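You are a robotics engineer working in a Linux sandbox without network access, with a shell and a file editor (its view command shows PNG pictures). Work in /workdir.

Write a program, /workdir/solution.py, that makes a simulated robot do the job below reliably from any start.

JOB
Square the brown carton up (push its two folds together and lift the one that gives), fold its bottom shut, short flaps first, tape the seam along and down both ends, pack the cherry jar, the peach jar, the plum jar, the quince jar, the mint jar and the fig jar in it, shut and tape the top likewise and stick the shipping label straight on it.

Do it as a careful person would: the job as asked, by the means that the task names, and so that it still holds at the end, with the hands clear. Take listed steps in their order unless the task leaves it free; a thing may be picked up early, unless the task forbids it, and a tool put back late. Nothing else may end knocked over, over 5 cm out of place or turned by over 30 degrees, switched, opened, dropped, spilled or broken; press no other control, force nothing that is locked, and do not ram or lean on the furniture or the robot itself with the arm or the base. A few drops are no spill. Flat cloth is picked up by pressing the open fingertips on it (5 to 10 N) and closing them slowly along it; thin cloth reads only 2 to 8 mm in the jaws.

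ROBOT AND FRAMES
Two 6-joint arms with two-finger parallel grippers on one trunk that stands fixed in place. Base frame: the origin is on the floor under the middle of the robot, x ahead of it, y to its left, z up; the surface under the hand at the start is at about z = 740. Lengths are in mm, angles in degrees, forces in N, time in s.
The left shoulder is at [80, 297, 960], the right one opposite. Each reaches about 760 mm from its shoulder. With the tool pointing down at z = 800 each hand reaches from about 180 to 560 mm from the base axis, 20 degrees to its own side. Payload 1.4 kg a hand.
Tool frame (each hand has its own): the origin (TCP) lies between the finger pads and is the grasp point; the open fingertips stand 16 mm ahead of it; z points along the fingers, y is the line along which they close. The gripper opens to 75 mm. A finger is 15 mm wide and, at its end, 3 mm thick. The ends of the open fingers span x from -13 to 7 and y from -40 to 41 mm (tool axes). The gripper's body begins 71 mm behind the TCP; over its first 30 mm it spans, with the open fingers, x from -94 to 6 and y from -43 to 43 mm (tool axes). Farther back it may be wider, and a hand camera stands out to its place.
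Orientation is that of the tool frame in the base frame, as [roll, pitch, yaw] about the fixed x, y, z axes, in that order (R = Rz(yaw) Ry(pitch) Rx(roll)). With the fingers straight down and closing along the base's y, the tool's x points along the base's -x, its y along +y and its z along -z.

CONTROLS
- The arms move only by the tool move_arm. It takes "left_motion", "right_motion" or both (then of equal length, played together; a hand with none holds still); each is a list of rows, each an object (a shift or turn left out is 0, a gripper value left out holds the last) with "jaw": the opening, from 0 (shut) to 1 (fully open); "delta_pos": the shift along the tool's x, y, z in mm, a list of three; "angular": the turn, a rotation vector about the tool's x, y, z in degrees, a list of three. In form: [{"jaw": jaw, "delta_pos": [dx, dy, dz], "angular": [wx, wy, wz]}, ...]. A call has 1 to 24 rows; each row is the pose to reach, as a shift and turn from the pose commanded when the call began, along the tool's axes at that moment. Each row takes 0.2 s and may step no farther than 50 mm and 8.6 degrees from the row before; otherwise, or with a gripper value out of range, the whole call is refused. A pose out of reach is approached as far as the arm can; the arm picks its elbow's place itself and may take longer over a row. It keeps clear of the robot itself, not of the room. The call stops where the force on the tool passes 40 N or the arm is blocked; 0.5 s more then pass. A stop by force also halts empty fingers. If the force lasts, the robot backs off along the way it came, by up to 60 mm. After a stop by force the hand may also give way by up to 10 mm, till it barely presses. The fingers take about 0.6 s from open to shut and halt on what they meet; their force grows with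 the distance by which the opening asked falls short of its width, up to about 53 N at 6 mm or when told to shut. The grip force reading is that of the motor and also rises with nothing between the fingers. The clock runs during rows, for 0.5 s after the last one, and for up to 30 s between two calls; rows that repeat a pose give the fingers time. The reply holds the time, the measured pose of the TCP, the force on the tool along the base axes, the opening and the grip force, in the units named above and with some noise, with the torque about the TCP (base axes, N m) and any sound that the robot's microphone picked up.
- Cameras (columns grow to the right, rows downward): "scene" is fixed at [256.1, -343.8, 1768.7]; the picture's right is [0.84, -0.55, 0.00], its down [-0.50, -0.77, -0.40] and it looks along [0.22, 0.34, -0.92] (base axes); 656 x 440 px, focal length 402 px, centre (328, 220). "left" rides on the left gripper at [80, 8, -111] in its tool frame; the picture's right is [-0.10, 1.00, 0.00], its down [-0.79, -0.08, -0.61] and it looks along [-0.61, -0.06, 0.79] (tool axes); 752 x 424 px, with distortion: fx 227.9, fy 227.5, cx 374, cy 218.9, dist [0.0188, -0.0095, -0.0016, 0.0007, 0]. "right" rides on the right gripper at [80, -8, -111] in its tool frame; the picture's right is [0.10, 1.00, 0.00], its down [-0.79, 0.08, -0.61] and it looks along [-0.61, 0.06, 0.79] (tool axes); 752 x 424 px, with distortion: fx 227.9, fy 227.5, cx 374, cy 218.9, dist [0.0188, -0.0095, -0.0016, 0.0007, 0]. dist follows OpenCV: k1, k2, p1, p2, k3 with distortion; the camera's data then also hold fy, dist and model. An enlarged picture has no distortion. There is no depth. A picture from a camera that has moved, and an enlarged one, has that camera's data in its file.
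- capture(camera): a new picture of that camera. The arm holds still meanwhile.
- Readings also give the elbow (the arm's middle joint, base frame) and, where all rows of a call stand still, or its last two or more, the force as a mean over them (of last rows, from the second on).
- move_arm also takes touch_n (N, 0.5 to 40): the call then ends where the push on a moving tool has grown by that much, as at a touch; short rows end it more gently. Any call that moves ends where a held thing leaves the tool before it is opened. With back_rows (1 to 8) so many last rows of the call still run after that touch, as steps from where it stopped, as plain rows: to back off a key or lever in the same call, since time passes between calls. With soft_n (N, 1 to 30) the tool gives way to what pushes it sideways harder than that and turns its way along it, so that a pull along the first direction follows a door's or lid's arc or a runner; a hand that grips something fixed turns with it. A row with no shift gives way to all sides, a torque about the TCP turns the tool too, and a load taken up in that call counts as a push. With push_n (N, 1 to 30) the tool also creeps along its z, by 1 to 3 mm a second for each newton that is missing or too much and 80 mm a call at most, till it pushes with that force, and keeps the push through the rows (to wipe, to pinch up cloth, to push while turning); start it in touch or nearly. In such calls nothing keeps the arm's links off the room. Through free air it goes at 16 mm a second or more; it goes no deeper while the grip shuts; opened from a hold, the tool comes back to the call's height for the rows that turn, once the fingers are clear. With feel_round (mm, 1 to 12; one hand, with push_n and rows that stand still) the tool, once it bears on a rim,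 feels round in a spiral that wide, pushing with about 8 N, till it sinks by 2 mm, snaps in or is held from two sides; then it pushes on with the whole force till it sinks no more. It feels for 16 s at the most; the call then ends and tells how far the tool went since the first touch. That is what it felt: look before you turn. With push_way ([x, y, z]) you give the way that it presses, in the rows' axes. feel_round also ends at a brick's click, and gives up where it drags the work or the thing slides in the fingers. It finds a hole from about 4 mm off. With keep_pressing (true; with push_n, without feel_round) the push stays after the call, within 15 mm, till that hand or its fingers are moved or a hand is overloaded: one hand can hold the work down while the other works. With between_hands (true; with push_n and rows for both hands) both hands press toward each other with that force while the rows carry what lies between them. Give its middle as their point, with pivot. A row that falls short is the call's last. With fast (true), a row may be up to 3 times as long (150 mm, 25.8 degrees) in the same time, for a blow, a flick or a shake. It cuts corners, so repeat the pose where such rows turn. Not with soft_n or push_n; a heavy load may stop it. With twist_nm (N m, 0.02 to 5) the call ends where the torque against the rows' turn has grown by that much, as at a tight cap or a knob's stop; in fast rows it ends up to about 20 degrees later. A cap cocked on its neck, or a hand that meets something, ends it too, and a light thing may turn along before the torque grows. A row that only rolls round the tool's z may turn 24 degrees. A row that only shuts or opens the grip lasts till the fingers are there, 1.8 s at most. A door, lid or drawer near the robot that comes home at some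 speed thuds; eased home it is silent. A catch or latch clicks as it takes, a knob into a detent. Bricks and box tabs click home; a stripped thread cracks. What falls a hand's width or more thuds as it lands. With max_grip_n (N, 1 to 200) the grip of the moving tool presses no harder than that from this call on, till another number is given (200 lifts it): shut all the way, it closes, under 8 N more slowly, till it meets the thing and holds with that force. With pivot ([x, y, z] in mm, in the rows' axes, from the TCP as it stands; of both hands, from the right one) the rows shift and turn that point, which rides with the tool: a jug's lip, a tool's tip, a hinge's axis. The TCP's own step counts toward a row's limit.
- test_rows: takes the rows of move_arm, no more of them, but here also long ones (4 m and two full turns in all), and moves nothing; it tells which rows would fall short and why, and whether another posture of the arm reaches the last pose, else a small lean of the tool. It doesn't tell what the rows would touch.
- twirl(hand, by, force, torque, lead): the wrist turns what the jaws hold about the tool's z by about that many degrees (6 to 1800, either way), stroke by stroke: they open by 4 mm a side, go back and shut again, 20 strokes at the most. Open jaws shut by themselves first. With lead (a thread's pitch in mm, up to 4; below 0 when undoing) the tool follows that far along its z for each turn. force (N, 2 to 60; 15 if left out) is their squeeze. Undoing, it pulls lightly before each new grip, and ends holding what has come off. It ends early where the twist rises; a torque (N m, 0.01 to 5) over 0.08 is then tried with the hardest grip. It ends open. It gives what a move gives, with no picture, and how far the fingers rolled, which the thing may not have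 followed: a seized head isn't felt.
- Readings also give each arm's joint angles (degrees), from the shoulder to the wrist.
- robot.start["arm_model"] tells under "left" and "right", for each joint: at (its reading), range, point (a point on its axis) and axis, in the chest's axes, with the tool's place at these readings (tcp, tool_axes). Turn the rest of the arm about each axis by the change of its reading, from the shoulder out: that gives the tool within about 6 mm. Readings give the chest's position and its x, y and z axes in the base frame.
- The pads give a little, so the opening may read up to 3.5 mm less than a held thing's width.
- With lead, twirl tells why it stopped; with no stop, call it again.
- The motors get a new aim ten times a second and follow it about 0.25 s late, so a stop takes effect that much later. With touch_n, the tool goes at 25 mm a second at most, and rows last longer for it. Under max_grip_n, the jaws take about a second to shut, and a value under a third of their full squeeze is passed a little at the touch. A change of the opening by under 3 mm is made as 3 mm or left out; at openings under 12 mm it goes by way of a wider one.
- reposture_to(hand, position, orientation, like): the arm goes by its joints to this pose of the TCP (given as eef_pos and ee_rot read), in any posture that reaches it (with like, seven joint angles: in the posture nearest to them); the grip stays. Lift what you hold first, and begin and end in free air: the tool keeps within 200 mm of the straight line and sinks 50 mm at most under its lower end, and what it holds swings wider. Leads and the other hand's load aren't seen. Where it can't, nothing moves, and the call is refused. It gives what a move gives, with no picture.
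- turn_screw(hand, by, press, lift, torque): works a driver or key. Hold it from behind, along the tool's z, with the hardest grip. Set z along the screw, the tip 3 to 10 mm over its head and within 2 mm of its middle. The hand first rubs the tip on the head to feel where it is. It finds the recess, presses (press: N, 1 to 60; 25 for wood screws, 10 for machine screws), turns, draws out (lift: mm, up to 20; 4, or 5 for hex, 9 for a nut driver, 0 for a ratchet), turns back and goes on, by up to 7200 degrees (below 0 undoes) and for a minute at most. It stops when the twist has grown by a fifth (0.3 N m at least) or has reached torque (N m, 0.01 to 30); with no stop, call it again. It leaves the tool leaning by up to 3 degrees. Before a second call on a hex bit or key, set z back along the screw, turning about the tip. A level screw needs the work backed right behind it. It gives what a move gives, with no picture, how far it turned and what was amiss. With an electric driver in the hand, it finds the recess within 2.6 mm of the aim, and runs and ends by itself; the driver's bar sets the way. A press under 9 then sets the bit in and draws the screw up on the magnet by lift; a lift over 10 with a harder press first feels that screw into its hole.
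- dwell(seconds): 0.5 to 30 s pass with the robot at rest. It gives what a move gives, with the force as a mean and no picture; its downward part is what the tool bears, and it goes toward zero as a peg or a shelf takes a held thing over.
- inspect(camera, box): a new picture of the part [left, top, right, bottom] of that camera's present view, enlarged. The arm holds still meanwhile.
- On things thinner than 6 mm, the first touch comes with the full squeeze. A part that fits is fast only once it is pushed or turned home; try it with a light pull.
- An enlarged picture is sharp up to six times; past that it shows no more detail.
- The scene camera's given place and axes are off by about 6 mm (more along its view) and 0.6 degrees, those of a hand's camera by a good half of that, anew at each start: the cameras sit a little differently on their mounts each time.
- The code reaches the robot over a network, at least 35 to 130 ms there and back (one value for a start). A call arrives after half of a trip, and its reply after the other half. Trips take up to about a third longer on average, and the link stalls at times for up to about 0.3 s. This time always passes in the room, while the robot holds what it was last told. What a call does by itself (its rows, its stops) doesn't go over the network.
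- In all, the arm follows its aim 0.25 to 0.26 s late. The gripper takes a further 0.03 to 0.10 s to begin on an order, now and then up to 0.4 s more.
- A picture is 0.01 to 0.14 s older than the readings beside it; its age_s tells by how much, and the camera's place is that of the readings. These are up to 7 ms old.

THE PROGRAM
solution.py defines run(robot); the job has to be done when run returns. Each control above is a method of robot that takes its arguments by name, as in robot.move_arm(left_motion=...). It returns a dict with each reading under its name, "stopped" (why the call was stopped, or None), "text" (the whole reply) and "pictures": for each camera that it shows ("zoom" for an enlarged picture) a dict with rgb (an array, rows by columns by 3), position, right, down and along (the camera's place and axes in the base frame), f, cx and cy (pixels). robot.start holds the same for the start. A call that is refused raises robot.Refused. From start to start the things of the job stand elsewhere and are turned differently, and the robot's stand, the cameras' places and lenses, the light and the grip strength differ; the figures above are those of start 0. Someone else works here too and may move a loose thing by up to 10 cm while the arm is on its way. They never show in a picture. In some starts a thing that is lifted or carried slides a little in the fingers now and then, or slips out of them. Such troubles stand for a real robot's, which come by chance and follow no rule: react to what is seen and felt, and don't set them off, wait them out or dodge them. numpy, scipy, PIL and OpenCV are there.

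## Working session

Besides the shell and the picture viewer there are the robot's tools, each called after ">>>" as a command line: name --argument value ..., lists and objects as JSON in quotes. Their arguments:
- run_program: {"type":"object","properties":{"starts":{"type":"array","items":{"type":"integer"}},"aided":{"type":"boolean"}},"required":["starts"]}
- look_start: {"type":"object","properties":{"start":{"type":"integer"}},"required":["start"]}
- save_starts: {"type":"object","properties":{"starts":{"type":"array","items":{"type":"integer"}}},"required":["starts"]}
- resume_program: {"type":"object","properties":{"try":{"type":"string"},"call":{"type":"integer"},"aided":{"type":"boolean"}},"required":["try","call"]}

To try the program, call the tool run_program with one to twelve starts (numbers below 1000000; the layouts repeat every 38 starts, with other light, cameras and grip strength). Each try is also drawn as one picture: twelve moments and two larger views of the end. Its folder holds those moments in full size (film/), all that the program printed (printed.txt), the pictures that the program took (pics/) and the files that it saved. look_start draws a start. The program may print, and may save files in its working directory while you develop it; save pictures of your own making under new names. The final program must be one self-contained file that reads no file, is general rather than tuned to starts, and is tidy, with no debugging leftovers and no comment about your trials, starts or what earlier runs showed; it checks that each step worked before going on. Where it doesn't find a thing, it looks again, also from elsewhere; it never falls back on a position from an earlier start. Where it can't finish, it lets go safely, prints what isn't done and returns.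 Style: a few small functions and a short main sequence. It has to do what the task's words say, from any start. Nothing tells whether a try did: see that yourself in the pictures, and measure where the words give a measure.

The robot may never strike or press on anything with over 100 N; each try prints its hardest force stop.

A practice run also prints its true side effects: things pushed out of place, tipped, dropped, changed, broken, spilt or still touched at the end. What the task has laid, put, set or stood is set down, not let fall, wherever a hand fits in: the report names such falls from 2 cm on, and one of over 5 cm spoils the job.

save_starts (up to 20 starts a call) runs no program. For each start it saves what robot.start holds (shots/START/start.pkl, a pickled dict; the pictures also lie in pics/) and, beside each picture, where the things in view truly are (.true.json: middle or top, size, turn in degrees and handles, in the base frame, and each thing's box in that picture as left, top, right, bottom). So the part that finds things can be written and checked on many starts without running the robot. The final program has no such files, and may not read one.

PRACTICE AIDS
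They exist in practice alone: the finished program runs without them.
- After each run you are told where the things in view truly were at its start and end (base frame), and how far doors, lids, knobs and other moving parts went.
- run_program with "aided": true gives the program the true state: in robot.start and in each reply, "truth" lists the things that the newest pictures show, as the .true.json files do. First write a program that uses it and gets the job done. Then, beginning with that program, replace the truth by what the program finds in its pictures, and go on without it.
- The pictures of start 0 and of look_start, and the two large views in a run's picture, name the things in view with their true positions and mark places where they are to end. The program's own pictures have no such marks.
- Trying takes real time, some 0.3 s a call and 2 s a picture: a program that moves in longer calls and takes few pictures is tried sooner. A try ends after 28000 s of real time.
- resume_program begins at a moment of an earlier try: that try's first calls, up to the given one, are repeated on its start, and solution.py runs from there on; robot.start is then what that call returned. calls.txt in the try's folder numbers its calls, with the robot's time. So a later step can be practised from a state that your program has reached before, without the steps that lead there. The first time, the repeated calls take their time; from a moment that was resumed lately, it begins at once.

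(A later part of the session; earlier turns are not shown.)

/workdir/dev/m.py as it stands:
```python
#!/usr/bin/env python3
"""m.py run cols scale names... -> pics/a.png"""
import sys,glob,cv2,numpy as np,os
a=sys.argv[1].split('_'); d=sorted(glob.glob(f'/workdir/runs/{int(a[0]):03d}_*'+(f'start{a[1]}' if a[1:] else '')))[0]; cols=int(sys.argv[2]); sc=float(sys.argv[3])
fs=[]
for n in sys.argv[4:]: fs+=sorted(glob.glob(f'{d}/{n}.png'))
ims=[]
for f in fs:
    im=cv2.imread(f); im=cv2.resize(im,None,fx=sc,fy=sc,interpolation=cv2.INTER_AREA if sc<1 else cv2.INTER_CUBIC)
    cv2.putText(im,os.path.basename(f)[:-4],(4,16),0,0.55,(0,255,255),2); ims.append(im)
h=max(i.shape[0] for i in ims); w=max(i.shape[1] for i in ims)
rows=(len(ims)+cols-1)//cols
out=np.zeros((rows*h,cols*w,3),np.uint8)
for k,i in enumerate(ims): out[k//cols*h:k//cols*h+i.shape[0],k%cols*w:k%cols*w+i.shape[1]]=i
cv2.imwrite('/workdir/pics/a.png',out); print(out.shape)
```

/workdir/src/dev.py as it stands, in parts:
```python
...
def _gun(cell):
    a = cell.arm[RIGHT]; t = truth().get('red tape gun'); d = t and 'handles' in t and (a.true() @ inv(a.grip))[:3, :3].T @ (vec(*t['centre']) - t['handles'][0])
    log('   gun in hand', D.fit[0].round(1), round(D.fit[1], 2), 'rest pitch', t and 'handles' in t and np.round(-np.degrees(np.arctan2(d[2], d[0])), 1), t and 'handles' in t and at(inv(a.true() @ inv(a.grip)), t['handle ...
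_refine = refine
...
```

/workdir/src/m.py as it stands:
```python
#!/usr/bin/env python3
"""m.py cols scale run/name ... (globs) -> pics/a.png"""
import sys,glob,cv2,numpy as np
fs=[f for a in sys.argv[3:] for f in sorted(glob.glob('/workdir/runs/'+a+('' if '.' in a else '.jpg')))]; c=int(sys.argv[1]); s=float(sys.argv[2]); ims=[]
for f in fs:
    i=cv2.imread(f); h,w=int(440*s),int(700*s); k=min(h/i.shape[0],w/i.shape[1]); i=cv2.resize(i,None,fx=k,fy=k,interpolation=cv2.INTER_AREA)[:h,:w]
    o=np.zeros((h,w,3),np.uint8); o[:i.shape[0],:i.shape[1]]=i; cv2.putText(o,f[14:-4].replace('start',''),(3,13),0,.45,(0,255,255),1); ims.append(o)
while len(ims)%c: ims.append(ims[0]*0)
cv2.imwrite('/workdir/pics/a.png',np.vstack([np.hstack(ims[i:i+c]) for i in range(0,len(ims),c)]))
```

View /workdir/pics/a.png

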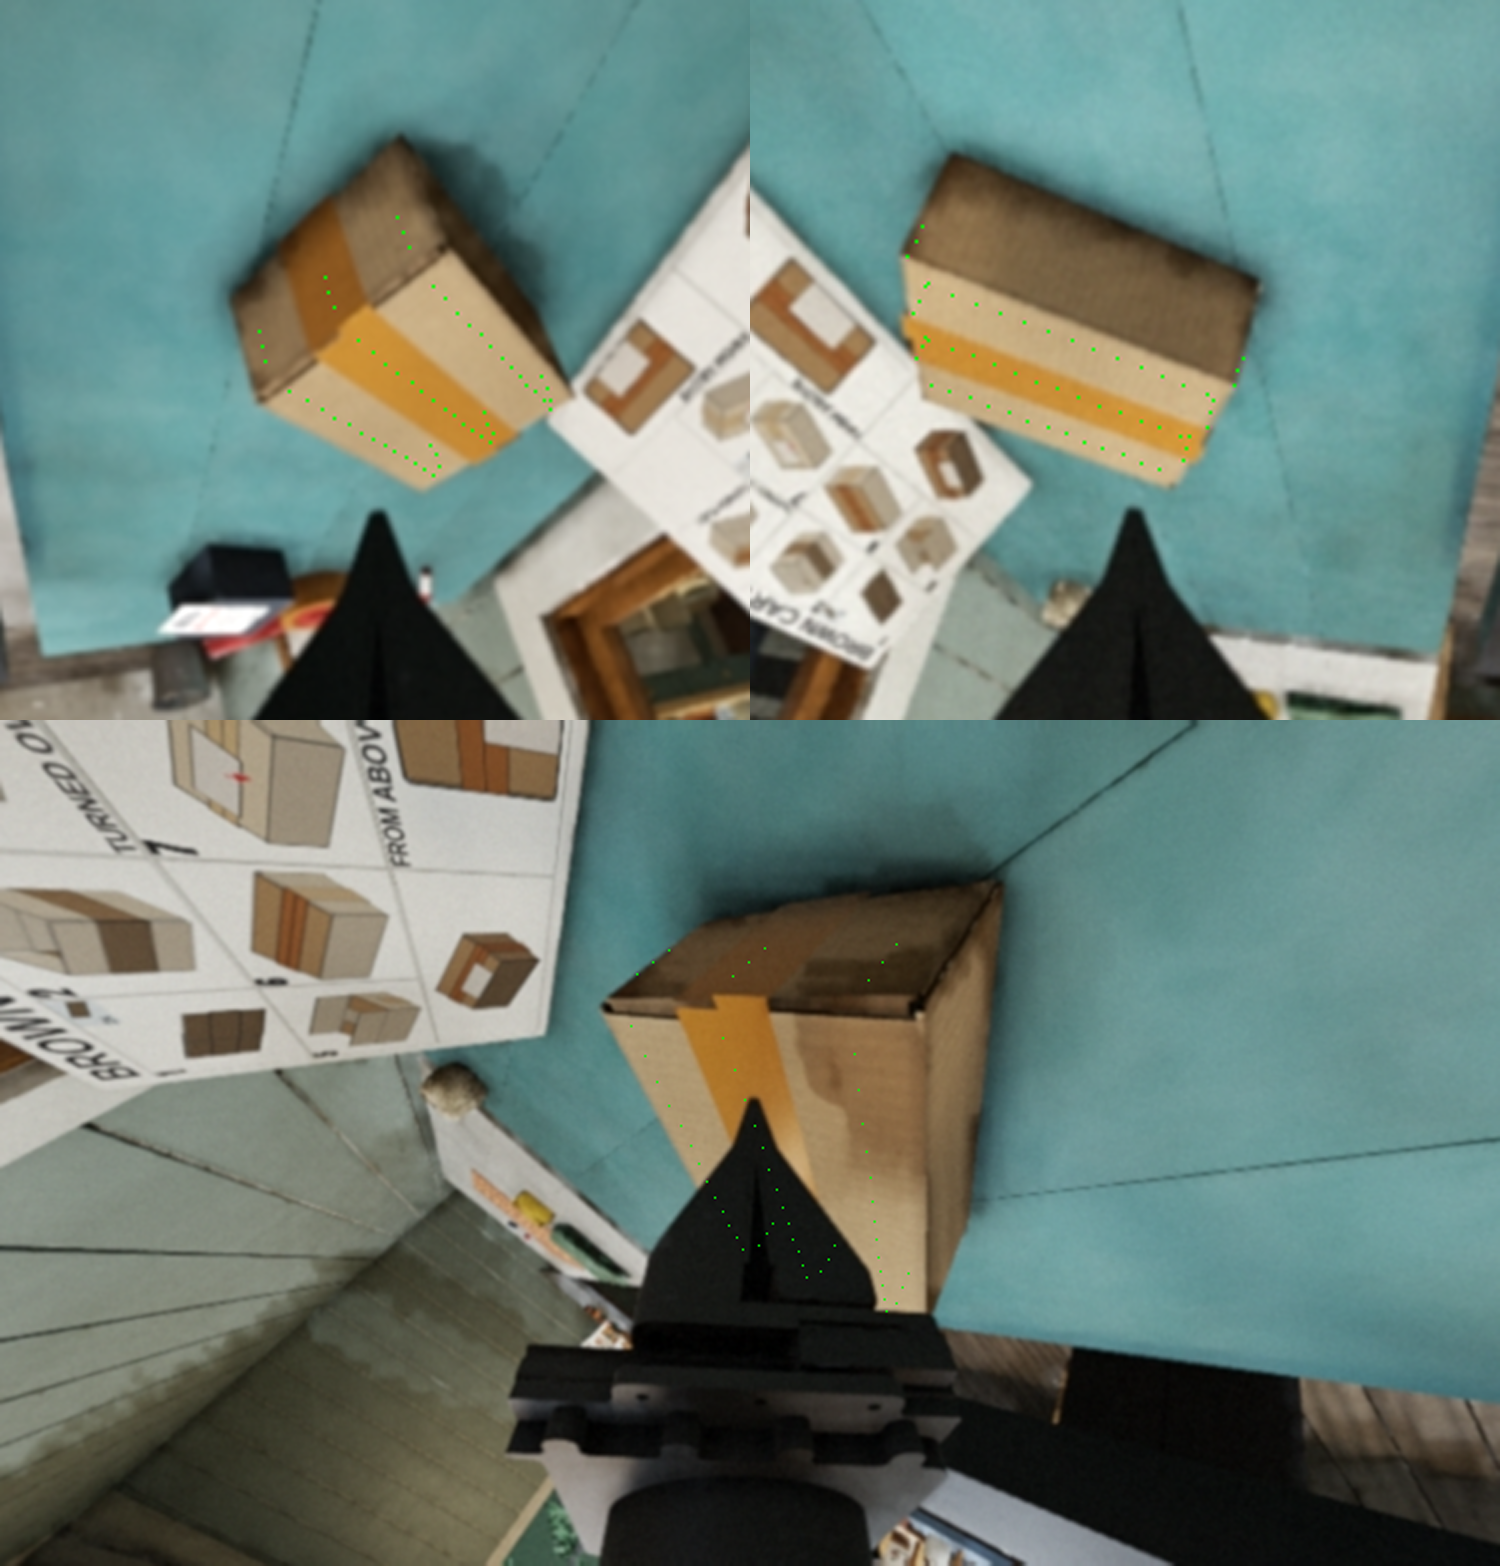

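```bash
cd /workdir/runs; for d in 10[0-9]_* 11[0-9]_*; do [ -f $d/log.txt ] && awk -v d=$d '/^== /{st=$2} /gun in hand/{g=$0; if (put) {put=0; g=""} else last=$0} /put tape gun/{put=1} /^ tape /{print d, st, last, "|", $0; last=""} /TROUBLE.*(tape does not|gun has slipped)/{print d, st, last, "|", substr($0,1,50); last=""}' $d/log.txt; done | sed -E 's/gun in hand//; s/rest pitch//; s/_start/_/; s/ tape //' | cut -c1-170; cd ../src; grep -n "class HeldGun" -A28 things.py; grep -n "class Gun" -A40 things.py
```

```text
103_11 6   [-0.4 -0.3 0.8 -1.1] 0.84  1.5 [-132 -20 38] | [124 -2 33]P6r1 [-98 -1 60]P7r4 [-122 4 -1]P7r1
103_11 11   [-0.2 -0.5 0.5 -0.4] 0.84  1.2 [-132 -21 35] | [123 2 33]P6r1 [-98 0 61]P6r4 [-124 7 -0]P6r2
103_13 6   [-1.7 -3.7 -1.5 0.3] 0.52  1.2 [-133 -24 9] | TROUBLE 1 the gun has slipped in the fingers tape_
103_13 6   [1 -3.5 -1.5 7 ] 0.65  -1.9 [-128 -19 6] | [123 1 33]P6r1 [-83 -3 61]P5r4 [-128 8 -3]P7r1
103_13 11   [-3.2 -3.5 -0.5 2.9] 1.0  -1.9 [-129 -21 8] | [123 1 34]P6r1 [-86 -4 59]P5r4 [-130 10 -3]P7r2
103_19 6   [1.5 -2.6 0.6 0.1] 1.0  0.7 [-133 -22 28] | [124 -0 35]P6r1 [-96 -2 60]P7r4 [-128 6 -3]P8r1
103_2 6   [-0.9 -0.1 -0.2 1.4] 0.86  -0.5 [-132 -21 25] | [124 1 33]P7r1 [-93 -1 60]P4r4 [-124 4 -4]P7r1
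103_2 11   [0.1 0.1 -0.2 1.7] 0.95  -0.1 [-132 -25 21] | [121 2 35]P6r2 [-89 -1 61]P4r4 [-127 7 -3]P6r2
108_15 6  | [120 -0 33]P6r2 [-89 -6 56]P6r4 [-127 8 -3]P6r1
108_15 11   [2.3 -1.4 0.5 -0 ] 1.0  1.0 [-135 -27 19] | [120 0 32]P6r3 [-93 -5 58]P6r4 [-127 7 -4]P7r2
108_19 6  | [124 -0 32]P7r1 [-97 -3 56]P6r4 [-126 7 -4]P6r1
108_19 11   [0.9 -3 0.4 0.4] 1.0  0.2 [-133 -22 24] | [122 2 33]P6r2 [-94 -5 57]P4r4 [-130 9 -4]P6r2
108_20 6  | [124 0 33]P6r1 [-92 -1 61]P7r4 [-125 7 -2]P7r1
108_20 11   [-0.3 -2.2 0.6 0.1] 0.9  -0.2 [-131 -24 29] | [127 1 33]P7r2 [-89 -2 60]P5r4 [-126 5 -3]P8r2
108_22 6  | [124 -1 32]P6r1 [-95 -1 59]P6r4 [-124 6 0]P7r1
108_22 11   [4.5 -2.1 1.3 -1.7] 1.0  3.1 [-134 -25 33] | [124 1 35]P6r1 [-97 -6 57]P4r4 [-127 5 -2]P8r2
108_25 6  | [124 -1 32]P6r2 [-92 -1 58]P5r4 [-127 8 -1]P7r1
108_27 6  | TROUBLE 1 the gun has slipped in the fingers tape_
108_27 6   [0.6 -2 0.2 1.6] 0.9  -1.5 [-133 -24 28] | [122 -1 31]P7r2 [-95 1 59]P3r4 [-126 7 -2]P6r1
108_27 11   [0.5 -1.6 -0.3 1.9] 1.0  -1.0 [-132 -24 26] | [122 -0 33]P6r2 [-96 -0 60]P4r4 [-129 9 -3]P6r2
108_36 6  | [123 -1 32]P7r1 [-99 -2 58]P6r4 [-126 8 0]P7r1
108_36 11   [3.2 -1.1 0.8 -0.8] 1.0  1.9 [-134 -22 34] | [121 1 32]P6r1 [-93 -1 58]P4r4 [-129 9 -4]P7r2
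108_7 6  | [125 -1 32]P7r1 [-89 -1 61]P6r4 [-126 7 -1]P8r1
108_7 11   [-1.7 -2 0.4 1.1] 1.0  0.5 [-131 -21 31] | [125 1 33]P6r1 [-91 -2 60]P6r4 [-127 6 -3]P7r2
109_0 6  | [123 -2 32]P6r1 [-94 -2 59]P6r4 [-125 6 -2]P8r1
109_0 11   [-2.3 -1.3 0.4 -0.1] 0.95  0.5 [-133 -28 29] | [126 0 33]P7r1 [-95 -3 58]P4r4 [-124 4 -2]P7r2
109_1 6  | [124 -3 33]P7r1 [-95 -1 60]P7r4 [-125 6 -1]P8r1
109_1 11   [0.4 -2.2 0.6 0.3] 1.0  0.5 [-133 -27 30] | [125 -0 32]P7r1 [-96 -1 60]P5r4 [-124 4 -2]P7r2
109_16 6  | [124 -1 36]P6r1 [-88 -6 57]P5r4 [-124 6 -3]P6r1
109_25 6  | [124 -0 34]P6r1 [-88 -2 59]P6r4 [-126 7 -1]P7r1
109_25 11   [-1.1 -0.7 0.6 0.4] 0.9  0.8 [-133 -24 21] | [125 -0 34]P6r2 [-95 -3 59]P5r4 [-124 5 -3]P7r2
109_28 6  | [122 1 38]P6r1 [-98 0 60]P6r4 [-122 4 -4]P6r1
109_28 11   [-0.6 -0.1 -0.4 0.8] 1.0  -0.6 [-131 -23 22] | [121 2 35]P6r1 [-97 0 60]P3r4 [-129 8 -3]P8r2
109_29 6  | [124 -0 33]P7r1 [-90 -3 59]P7r4 [-125 6 -2]P7r1
109_29 11   [-3.2 -4.2 0.7 2.4] 0.95  -1.2 [-133 -24 23] | [127 1 32]P7r1 [-92 -2 59]P5r4 [-124 5 -3]P6r2
109_30 6  | [130 1 35]P7r1 [-100 0 59]P6r4 [-120 2 -2]P6r1
109_30 11   [-0.4 -0.4 -0.2 1.2] 0.95  -0.7 [-133 -28 25] | [133 4 36]P8r1 [-97 -0 60]P5r4 [-119 2 -1]P6r2
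109_33 6  | [121 0 33]P6r2 [-88 2 63]P5r4 [-116 29 42]P8r0 [-112 2 4]P5r1
109_33 11   [-4.7 -1.1 -1.9 7.9] 0.96  -3.6 [-131 -36 21] | [122 2 35]P6r1 [-90 -1 63]P8r4 [-134 10 -5]P7r2
109_34 6  | [122 -3 30]P6r1 [-101 -5 54]P7r4 [-119 3 2]P6r0 [-50 -27 57]P1r1
109_34 11   [1.6 -0.6 1.2 -3.6] 0.89  5.4 [-136 -32 36] | [125 1 33]P6r2 [-98 -5 56]P4r4 [-118 27 35]P9r0 [-119 6 5]P9r1
109_37 6  | [122 -1 33]P6r2 [-92 -4 58]P6r4 [-121 1 -3]P6r1
109_37 11   [-3.4 -0.8 -0 1.7] 0.9  -0.5 [-130 -21 21] | [124 2 34]P6r2 [-92 -2 58]P5r4 [-127 7 -2]P7r2
112_40 6  | [123 2 34]P6r1 [-91 -2 59]P6r4 [-125 4 -3]P7r1
112_40 11   [0.6 -2.7 -0.2 2 ] 0.96  -0.2 [-132 -22 20] | [124 2 33]P7r3 [-93 -3 60]P5r4 [-125 6 -3]P6r2
112_41 6  | [122 -1 33]P6r2 [-90 -1 60]P4r4 [-123 3 -3]P7r1
112_41 11   [1.8 -1.4 0.2 1.3] 0.95  -0.6 [-131 -25 25] | [122 1 34]P6r1 [-91 -3 60]P5r4 [-130 9 -2]P8r2
112_42 6  | [121 -1 32]P6r1 [-97 -4 57]P6r4 [-124 5 -1]P8r1
112_42 11   [2 -1.1 0.2 3.4] 1.0  0.0 [-134 -23 31] | [121 -1 33]P6r1 [-95 -4 57]P5r4 [-126 7 -3]P7r2
112_43 6  | [121 0 33]P6r2 [-88 2 62]P6r4 [-128 9 -3]P7r1
112_43 11   [1.9 -0.6 0.3 0.4] 0.91  1.1 [-130 -24 33] | [122 0 32]P6r2 [-91 -0 60]P5r4 [-128 11 -1]P6r2
112_44 6  | [127 -3 31]P7r2 [-98 -2 60]P7r4 [-122 4 -1]P7r1
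112_44 11   [-0.3 -2.2 0.2 1.8] 1.0  0.0 [-136 -40 33] | [125 -2 32]P7r1 [-94 -2 58]P4r4 [-126 5 -2]P8r1
112_46 6  | [119 -3 32]P6r1 [-100 -4 57]P6r4 [-128 8 -1]P9r0 [-111 2 7]P6r1
112_46 11   [3.9 -1.3 0.8 -2.9] 0.89  3.7 [-134 -23 41] | [122 -1 33]P6r1 [-97 -5 57]P6r4 [-126 4 -3]P9r2
112_47 6  | [123 -1 33]P7r2 [-101 -0 61]P7r4 [-126 6 -2]P9r1
112_47 11   [0.9 -0.4 0.1 1.1] 1.0  0.0 [-133 -28 31] | [125 -0 35]P7r2 [-99 1 61]P4r4 [-127 8 -2]P8r2
112_48 6  | [122 -2 31]P6r1 [-91 -3 58]P5r4 [-126 9 1]P8r1
112_48 11   [3.5 -1.5 0.9 -1.7] 0.94  2.8 [-135 -27 31] | [121 0 32]P6r1 [-92 -4 59]P6r4 [-128 7 -2]P7r2
112_49 6  | [122 -2 31]P6r1 [-97 1 60]P7r4 [-124 6 -2]P7r1
112_49 11   [-0.5 -1 -0 1 ] 1.0  0.1 [-132 -22 33] | [123 1 33]P6r2 [-98 1 62]P5r4 [-126 7 -1]P9r2
112_50 6  | [120 0 35]P6r1 [-92 -2 59]P5r4 [-125 5 -3]P6r1
112_50 11   [-0.5 -1.6 -2 9.2] 0.92  -3.3 [-127 -20 15] | [124 1 33]P7r1 [-90 -3 60]P5r4 [-129 8 -2]P8r2
84:class HeldGun(Gun):
85-    """The gun in the jaws. Its state is how far it has slid along its own axes, and turned about the jaws."""
86-    shape, fewest = [disc(0, 0, 54, 38, 36)], 18
87-
88-    def __init__(self, tool, grip):
89-        super().__init__((0, 0, 0, 0))
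90-        self.tool, self.grip = tool, grip
91-
92-    def pose(self, state=None):
93-        *slide, pitch = self.state if state is None else state
94-        return self.tool @ inv(self.grip) @ held(self.grip[:3, 3] + slide, rot(Y, pitch), self.grip[:3, 3])
95-
96-
97-class Label(Thing):
98-    """The label on its feeder: x runs from its free end along it. Once it is pinched, laying holds the fingers' skew and its place on the carton."""
99-    laying = None
100-    name, colour, shape = 'label', 'white', corners((-57, -38, 74), (57, 38, 75))[BOX_SIDES[5:]]
101-    parts = [solid((-34, -60, 0), (86, 60, 75)), solid((-57, -38, 70), (-30, 38, 76))]
102-
103-
104-class StuckLabel(Label):
105-    """The label on the top of the shut carton."""
106-    shape = Label.shape + 20.5 * Z
107-
108-
109-class Board(Thing):
110-    """The leaning sheet of instructions behind the work."""
111-    name, colour, shape = 'instruction sheet', 'white', [np.array([(0, 210, 0), (0, -210, 0), (135, -210, 265), (135, 210, 265)])]
112-    parts = [solid((0, -210, 0), (120, 210, 297), 0, pose((0, 0, 0), rot(Y, 27)))]
77:class Gun(Thing):
78-    """The tape gun on its side: origin under the hub of the roll, x from the handle toward the roller."""
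79-    name, colour, shape = 'tape gun', 'red', [*Hub.shape, *corners((-188, -37.3, 14.5), (-59.5, -16.7, 43))[BOX_SIDES]]
80-    weight, centre, width, opening = 4.5, (-2.5, -12, 29), 21.5, 55
81-    parts = [solid((0, 0, 0), (0, 0, 58), 52), solid((-188, -38, 10), (-50, -16, 43)), solid((40, -75, 0), (120, -20, 56))]
82-
83-
84-class HeldGun(Gun):
85-    """The gun in the jaws. Its state is how far it has slid along its own axes, and turned about the jaws."""
86-    shape, fewest = [disc(0, 0, 54, 38, 36)], 18
87-
88-    def __init__(self, tool, grip):
89-        super().__init__((0, 0, 0, 0))
90-        self.tool, self.grip = tool, grip
91-
92-    def pose(self, state=None):
93-        *slide, pitch = self.state if state is None else state
94-        return self.tool @ inv(self.grip) @ held(self.grip[:3, 3] + slide, rot(Y, pitch), self.grip[:3, 3])
95-
96-
97-class Label(Thing):
98-    """The label on its feeder: x runs from its free end along it. Once it is pinched, laying holds the fingers' skew and its place on the carton."""
99-    laying = None
100-    name, colour, shape = 'label', 'white', corners((-57, -38, 74), (57, 38, 75))[BOX_SIDES[5:]]
101-    parts = [solid((-34, -60, 0), (86, 60, 75)), solid((-57, -38, 70), (-30, 38, 76))]
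102-
103-
104-class StuckLabel(Label):
105-    """The label on the top of the shut carton."""
106-    shape = Label.shape + 20.5 * Z
107-
108-
109-class Board(Thing):
110-    """The leaning sheet of instructions behind the work."""
111-    name, colour, shape = 'instruction sheet', 'white', [np.array([(0, 210, 0), (0, -210, 0), (135, -210, 265), (135, 210, 265)])]
112-    parts = [solid((0, -210, 0), (120, 210, 297), 0, pose((0, 0, 0), rot(Y, 27)))]
113-
114-
115-class Carton:
116-    """The carton. Its own axes: x along the seam, z along the tube. Walls and flaps count -y, +x, +y, -x.
117-
```

```bash
cd /workdir/src; cat o.py; ls ../runs/120_start50/pics | tr '\n' ' '; grep -n "def refine" -A62 sight.py; grep -n "def contrast" -A26 sight.py; grep -n "class Hub" -A8 things.py
```

```text
"""offline: from o import *; cell = state('060_start0', 3)"""
import pickle, io, glob, json, time, types
_P='geo arms sight things room plan survey fetch shift square fold tape pack main'.split()
exec(compile(''.join(open(f'/workdir/src/{p}.py').read() for p in _P),'sol','exec'))
np.set_printoptions(precision=1, suppress=True, linewidth=220)
class _U(pickle.Unpickler):
    def persistent_load(self, n): return globals()[n]
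def state(run,k):
    st,scene,n=_U(open(f'/workdir/runs/{run}/mark{k}.pkl','rb')).load(); c=Cell.__new__(Cell); c.__dict__.update(st); [(a.__dict__.setdefault('missed', None), a.__dict__.setdefault('barred', [])) for a in c.arm.values()]; return c
def views_of(run,k=1):
    c=state(run,k); out=[]
    first={s:json.load(open(f'/workdir/runs/{run}/pics/000_{s}.json')) for s in SIDES}; c0=state(run,0)
    for f in sorted(glob.glob(f'/workdir/runs/{run}/pics/*.json'))[3:]:
        side=f[f.rindex('_')+1:-5]
        if side not in SIDES: continue
        p=json.load(open(f)); p['rgb']=cv2.imread(f[:-4]+'png')[:,:,::-1]; p={a:np.array(b) if isinstance(b,list) else b for a,b in p.items()}
        cam=lambda p: pose(p['position'],frame(vec(*p['along']),vec(*p['right'])))
        a=c.arm[side]; a.reading=a.told=cam(p)@inv(inv(c0.arm[side].reading)@cam(first[side])); a.angles=joints(side,a.reading); a.width=0
        o=c.arm[OTHER[side]]; o.reading=o.told=REST[o.side]; o.angles=joints(o.side,o.reading)
        v=View(a,o,p); v.name=f[f.rindex('/')+1:-5]; out.append(v)
    return c,out
def mont(ims,cols,sc=1):
    ims=[cv2.resize(i,None,fx=sc,fy=sc,interpolation=cv2.INTER_AREA) for i in ims]
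    while len(ims)%cols: ims.append(ims[0]*0)
    cv2.imwrite('/workdir/pics/a.png',np.vstack([np.hstack(ims[i:i+cols]) for i in range(0,len(ims),cols)]))
def bgr(v): return np.clip(v.rgb[:,:,::-1]*np.where(v.clear,1,.6)[...,None],0,255).astype(np.uint8)
def ortho(v,c,z,r=45,k=1.2):
    n=int(2*r*k); g=grid(np.linspace(r,-r,n),np.linspace(r,-r,n))+c[:2]; u,d=v.project(np.column_stack([g,np.full(len(g),z)]))
    return cv2.remap(bgr(v),u.reshape(n,n,2).astype('f4'),None,cv2.INTER_LINEAR)
def mkview(c,run,name):
    side=name.split('_')[1]; base=f'/workdir/runs/{run}/pics/{name}'
    p=json.load(open(base+'.json')); p['rgb']=cv2.imread(base+'.png')[:,:,::-1]; p={a:np.array(b) if isinstance(b,list) else b for a,b in p.items()}
    cam=lambda p: pose(p['position'],frame(vec(*p['along']),vec(*p['right'])))
    root=run if glob.glob(f'/workdir/runs/{run}/mark0.pkl') else max(r[14:-10] for r in glob.glob('/workdir/runs/*_'+run.split('_')[1]+'/mark0.pkl') if r[14:17]<=run[:3])
    first=json.load(open(f'/workdir/runs/{root}/pics/000_{side}.json')); c0=state(root,0)
    a=c.arm[side]; a.reading=a.told=cam(p)@inv(inv(c0.arm[side].reading)@cam(first)); a.angles=joints(side,a.reading); a.width=0
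    o=c.arm[OTHER[side]]; o.reading=o.told=REST[o.side]; o.angles=joints(o.side,o.reading)
    return View(a,o,p)
def drawn(v,things,crop=None):
    im=bgr(v)
    for t in things:
        o=Outline(v,t,t.state,7); u,z=v.project(o.points)
        for j in np.flatnonzero(o.shown&(z>20)): cv2.circle(im,tuple(np.clip(u[j],-9,2000).round().astype(int).tolist()),0,(0,255,0) if o.rim[j] else (255,255,0),-1)
    if crop:
        u=np.clip(v.project(vec(*things[0].state[:2],850))[0].astype(int),crop,(752-crop,424-crop)); im=im[u[1]-crop:u[1]+crop,u[0]-crop:u[0]+crop]
    return im
775_zoom.json 775_zoom.png 776_left.json 776_left.png 777_right.json 777_right.png 779_right.json 779_right.png 781_zoom.json 781_zoom.png 788_left.json 788_left.png 789_right.json 789_right.png 793_right.json 793_right.png 795_right.json 795_right.png 803_left.json 803_left.png 804_right.json 804_right.png 805_zoom.json 805_zoom.png 814_right.json 814_right.png 823_left.json 823_left.png 824_right.json 824_right.png 828_right.json 828_right.png 836_left.json 836_left.png 837_right.json 837_right.png 842_right.json 842_right.png 869_zoom.json 869_zoom.png 878_right.json 878_right.png 886_left.json 886_left.png 887_right.json 887_right.png 888_zoom.json 888_zoom.png 894_right.json 894_right.png 897_right.json 897_right.png 900_left.json 900_left.png 901_right.json 901_right.png 902_zoom.json 902_zoom.png 903_zoom.json 903_zoom.png 168:def refine(view, thing, doubt, shake=0, reaches=(6, 4, 3, 2, 2)):
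169-    """Fits the thing's state, and the arms' faults as far as doubt (the covariance of both) allows, to the view's edges.
170-
171-    Returns the change of state and faults, its covariance, and the share of the rim that lies on an edge.
172-    """
173-    n, first = len(thing.state), 24 * SIDES.index(view.arm.side)
174-    prior, twisting = block_diag(doubt, np.diag(JITTER ** 2)), np.zeros((6, n + 54))
175-    twisting[:, n + first:n + first + 24], twisting[:, -6:] = view.faults, np.eye(6)
176-    x, after, support = np.r_[np.zeros(n + 48), shake + np.zeros(6)], prior, 0.0
177-    for reach in reaches:
178-        view.shake, state = twisting @ x, thing.state + x[:n]
179-        outline = Outline(view, thing, state, 7)
180-        if not outline.shown.any():
181-            break
182-        seen, found, target, normal = edges(view, outline, reach)
183-
184-        def miss(points, twist=0):
185-            return ((target - view.project(points, twist)[0]) * normal).sum(1)[found]
186-
187-        error = miss(outline.points)
188-        J = np.array([error - miss(outline.points, d) for d in 0.01 * np.eye(6)]).T @ twisting / 0.01
189-        for k in np.flatnonzero(doubt.diagonal()[:n]):
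190-            J[:, k] = (error - miss(outline.at(thing.faces(state + 0.01 * np.eye(n)[k])))) / 0.01
191-        dx = np.zeros_like(x)
192-        for scale in (reach, reach / 2, reach / 4):
193-            weight = np.where(outline.rim[found], 1.0, 0.3) / (1 + ((error - J @ dx) / scale) ** 2) / max(1, scale)
194-            after = np.linalg.solve(np.eye(len(x)) + prior @ (J.T * weight) @ J, prior)
195-            dx = after @ (J.T * weight) @ (error + J @ x) - x
196-        x = x + dx
197-        support = (outline.rim[found] & (np.abs(error - J @ dx) < 1.2)).sum() / max((seen & outline.rim).sum(), thing.fewest)
198-    view.shake = np.zeros(6)
199-    return x[:-6], after[:-6, :-6], support
109:def contrast(views, thing, moves, offsets):
110-    """For each of these moves of the thing: how many probes of its rim the views bear out, and how many they show."""
111-    borne, shown = np.zeros((2, len(moves)))
112-    for view in views:
113-        outline, image = Outline(view, thing, thing.state, max(10, 2.5 * offsets[0])), tint(view, thing.colour)
114-        probes = np.hstack([outline.probes(offset) for offset in offsets])
115-        for part in np.array_split(np.arange(len(moves)), len(moves) // 2000 + 1):
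116-            (inner, seen), (outer, also) = [view.sample(image, at(moves[part], p)) for p in probes]
117-            borne[part] += (seen * also * (inner - outer) / 2).sum(1)
118-            shown[part] += (seen * also).sum(1)
119-    return borne, shown
120-
121-
122-def moves_about(centre, shifts, turns):
123-    moves = np.tile(np.eye(4), (len(turns), 1, 1))
124-    moves[:, :3, :3] = Rotation.from_rotvec(turns, degrees=True).as_matrix()
125-    moves[:, :3, 3] = centre - moves[:, :3, :3] @ centre + shifts
126-    return moves
127-
128-
129-def spread(bounds, steps):
130-    return grid(*[step * np.arange(-(bound // step), bound // step + 1) for bound, step in zip(bounds, steps)])
131-
132-
133-def search(views, thing, radius, swing, step):
134-    """The shift (x, y, yaw) within these bounds that lays the thing's rim best on the views."""
135-    size = np.ptp(thing.faces(thing.state).reshape(-1, 3), axis=0).max()
73:class Hub(Thing):
74-    colour, swing, shape = 'red', 0, [disc(0, 0, 54, 37.4)]
75-
76-
77-class Gun(Thing):
78-    """The tape gun on its side: origin under the hub of the roll, x from the handle toward the roller."""
79-    name, colour, shape = 'tape gun', 'red', [*Hub.shape, *corners((-188, -37.3, 14.5), (-59.5, -16.7, 43))[BOX_SIDES]]
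80-    weight, centre, width, opening = 4.5, (-2.5, -12, 29), 21.5, 55
81-    parts = [solid((0, 0, 0), (0, 0, 58), 52), solid((-188, -38, 10), (-50, -16, 43)), solid((40, -75, 0), (120, -20, 56))]
```

```bash
cd /workdir/src; sed -n 1,150p sight.py
```

```text
# ---------------------------------------------------------------- seeing

JITTER = vec(1, 1, 1, 0.25, 0.25, 0.25)
# Finger and body of a hand as corners in tool axes; a finger's y counts from its pad.
FINGER = np.array([(x, y, z) for x, t, z in ((7, 3, 16), (-11, 3, 16), (9, 9, -12), (-45, 9, -20), (9, 24, -55), (-90, 24, -55)) for y in (0, t)], float)
PALM = np.vstack([grid((-94, 7), (-44, 44), (-62, -90)), grid((-75, -13), (-32, 32), (-190,))])
CAMERA = grid((62, 108), (-24, 24), (-105, -150))


def hand_parts(width):
    return [(FINGER + (0, width / 2, 0)) * (1, k, 1) for k in (1, -1)] + [PALM, CAMERA]


class View:
    """A hand camera's picture, undistorted and evenly bright, and where it was taken from."""

    def __init__(self, arm, other, picture):
        self.arm, self.faults, self.shake = arm, faults(arm.side, arm.angles), np.zeros(6)
        self.tool = nudged(arm.reading, self.faults[:, :6] @ arm.slack())
        axes = frame(picture['along'], picture['right'])
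        self.mount = inv(arm.reading) @ pose(picture['position'], axes)
        self.lens = np.array([[picture['f'], 0, picture['cx']], [0, picture.get('fy', picture['f']), picture['cy']], [0, 0, 1]])
        maps = cv2.initUndistortRectifyMap(self.lens, picture.get('dist'), None, self.lens, picture['rgb'].shape[1::-1], cv2.CV_32F)
        rgb = cv2.GaussianBlur(cv2.remap(picture['rgb'].astype('f4'), *maps, cv2.INTER_CUBIC, borderMode=cv2.BORDER_REPLICATE), (0, 0), 0.6)
        self.clear = self.unhidden(rgb.shape[:2], other)
        self.rgb = rgb * np.float32(105 / rgb.mean())

    def unhidden(self, shape, other):
        """Which pixels neither the hand's own parts, a jar in it nor the other hand cover."""
        own = [at(self.camera() @ inv(self.mount), part) for part in hand_parts(self.arm.width)[:3] + [self.arm.load] * isinstance(self.arm.thing, Jar)]
        hidden = np.zeros(shape, np.uint8)
        for part in own + [at(other.true(), part) for part in hand_parts(other.width)]:
            pixels, depth = self.project(part)
            if (depth > 20).sum() > 2:
                cv2.fillConvexPoly(hidden, cv2.convexHull(pixels[depth > 20].astype(np.int32)), 1)
        hidden[[0, -1]] = hidden[:, [0, -1]] = 1
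        return cv2.dilate(hidden, np.ones((9, 9))) == 0

    def camera(self, twist=0):
        return nudged(self.tool, self.faults @ self.arm.fault + self.shake + twist) @ self.mount

    def project(self, points, twist=0):
        local = at(inv(self.camera(twist)), points) @ self.lens.T
        return local[..., :2] / np.maximum(local[..., 2:], 1), local[..., 2]

    def sample(self, image, points):
        """The image's values at these points of the room, and whether each is in view."""
        pixels, depth = self.project(points)
        u, v = np.moveaxis(np.clip(pixels + 0.5, 0, np.array(self.clear.shape[::-1]) - 1).astype(int), -1, 0)
        return image[v, u], self.clear[v, u] & (depth > 20)


def tint(view, colour):
    """A map of the view from -1 (surely not this colour) to 1 (surely so)."""
    r, g, b = view.rgb.transpose(2, 0, 1)
    total = r + g + b + 20
    warm, red = (r - b) / total, (r - g) / total
    scores = {'card': lambda: np.minimum((warm - 0.03) / 0.04, (0.2 - red) / 0.04), 'red': lambda: ((r - 2 * g + b) / total - 0.12) / 0.08,
              'white': lambda: (view.rgb.min(2) - 125) / 45, 'teal': lambda: np.minimum((-warm - 0.04) / 0.03, (-red - 0.045) / 0.025),
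              'jar': lambda: np.maximum(r - 0.85 * np.minimum(g, b), g - b - 0.12 * total) / total / 0.04,
              'gold': lambda: 1 - np.abs(cv2.cvtColor(view.rgb, cv2.COLOR_RGB2HSV)[..., 0] - 46) / 15}
    return np.clip(scores[colour](), -1, 1)


def normals(faces):
    return unit(np.cross(faces[:, 1] - faces[:, 0], faces[:, 2] - faces[:, 1]))


def covering(faces, eye, points):
    """Where on the sight line from the eye (0) to each point (1) the nearest face lies; inf if there is none."""
    rays, corners, n = (points - eye).T, faces - eye, normals(faces)
    sides = np.cross(corners, np.roll(corners, -1, 1)) @ rays
    share = (n * corners[:, 0]).sum(1)[:, None] / np.minimum(n @ rays, -1e-9)
    return np.where((sides <= 0).all(1), share, np.inf).min(0)


class Outline:
    """Points on the edges of a thing that a view should show, each with the direction across its edge."""

    def __init__(self, view, thing, state, spacing):
        faces, self.thing, self.eye = thing.faces(state), thing, view.camera()[:3, 3]
        n, ends = normals(faces), np.roll(faces, -1, 1)
        lengths = norm(ends - faces, axis=2)
        lit = ((self.eye - faces[:, 0]) * n).sum(1) > 0
        lit &= (lengths[:, :2].min(1) > 4) | (n[:, 2] > 0.5)
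        counts = (np.round(lengths / spacing + 0.2) * lit[:, None]).astype(int).ravel()
        self.face, self.corner = np.divmod(np.repeat(np.arange(len(counts)), counts), faces.shape[1])
        self.share = np.concatenate([(np.arange(c) + 0.5) / max(c, 1) for c in counts])[:, None]
        self.faces, self.points = faces[lit], self.at(faces)
        self.across = unit(np.cross((ends - faces)[self.face, self.corner], n[self.face]))
        self.shown = self.cover(-0.3) > 0.985
        self.rim = np.isinf(self.cover(0.8))
        self.along = unit((ends - faces)[self.face, self.corner])

    def at(self, faces):
        return (1 - self.share) * faces[self.face, self.corner] + self.share * np.roll(faces, -1, 1)[self.face, self.corner]

    def cover(self, offset):
        return covering(self.faces, self.eye, self.points + offset * self.across) if len(self.points) else np.zeros(0)

    def probes(self, offset):
        """Pairs of points just inside and just outside the thing's rim."""
        good = self.rim & np.isfinite(self.cover(-offset)) & np.isinf(self.cover(offset))
        return (self.points + np.multiply.outer((-offset, offset), self.across))[:, good]


def contrast(views, thing, moves, offsets):
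    """For each of these moves of the thing: how many probes of its rim the views bear out, and how many they show."""
    borne, shown = np.zeros((2, len(moves)))
    for view in views:
        outline, image = Outline(view, thing, thing.state, max(10, 2.5 * offsets[0])), tint(view, thing.colour)
        probes = np.hstack([outline.probes(offset) for offset in offsets])
        for part in np.array_split(np.arange(len(moves)), len(moves) // 2000 + 1):
            (inner, seen), (outer, also) = [view.sample(image, at(moves[part], p)) for p in probes]
            borne[part] += (seen * also * (inner - outer) / 2).sum(1)
            shown[part] += (seen * also).sum(1)
    return borne, shown


def moves_about(centre, shifts, turns):
    moves = np.tile(np.eye(4), (len(turns), 1, 1))
    moves[:, :3, :3] = Rotation.from_rotvec(turns, degrees=True).as_matrix()
    moves[:, :3, 3] = centre - moves[:, :3, :3] @ centre + shifts
    return moves


def spread(bounds, steps):
    return grid(*[step * np.arange(-(bound // step), bound // step + 1) for bound, step in zip(bounds, steps)])


def search(views, thing, radius, swing, step):
    """The shift (x, y, yaw) within these bounds that lays the thing's rim best on the views."""
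    size = np.ptp(thing.faces(thing.state).reshape(-1, 3), axis=0).max()
    steps = vec(step, step, np.degrees(2 * step / size))
    shifts = spread((radius, radius, swing), steps)
    borne, shown = contrast(views, thing, moves_about(vec(*thing.state[:2], 0), shifts * (1, 1, 0), shifts * Z), (step, 2.5 * step))
    return shifts[(borne - 0.15 * shown - 0.05 * norm(shifts / steps, axis=1)).argmax()]


def aim_error(view, thing):
    """The twist of the hand, about its camera, that lays the thing's rim best on the view."""
    camera = view.camera()
    turns = spread((11, 11, 8), (1.2, 1.2, 2)) @ camera[:3, :3].T
    moves = moves_about(camera[:3, 3], 0, turns)
    borne, shown = contrast([view], thing, moves, (10, 25))
    return gap(view.tool, inv(moves[(borne - 0.15 * shown - 0.1 * norm(turns, axis=1)).argmax()]) @ view.tool)
```

```bash
cd /workdir/src; ./m.py 2 1.1 120_start50/pics/804_right.png 120_start50/pics/814_right.png 120_start50/pics/837_right.png 120_start50/pics/842_right.png 120_start50/pics/878_right.png 120_start50/pics/886_left.png
```

```text
(no output)
```

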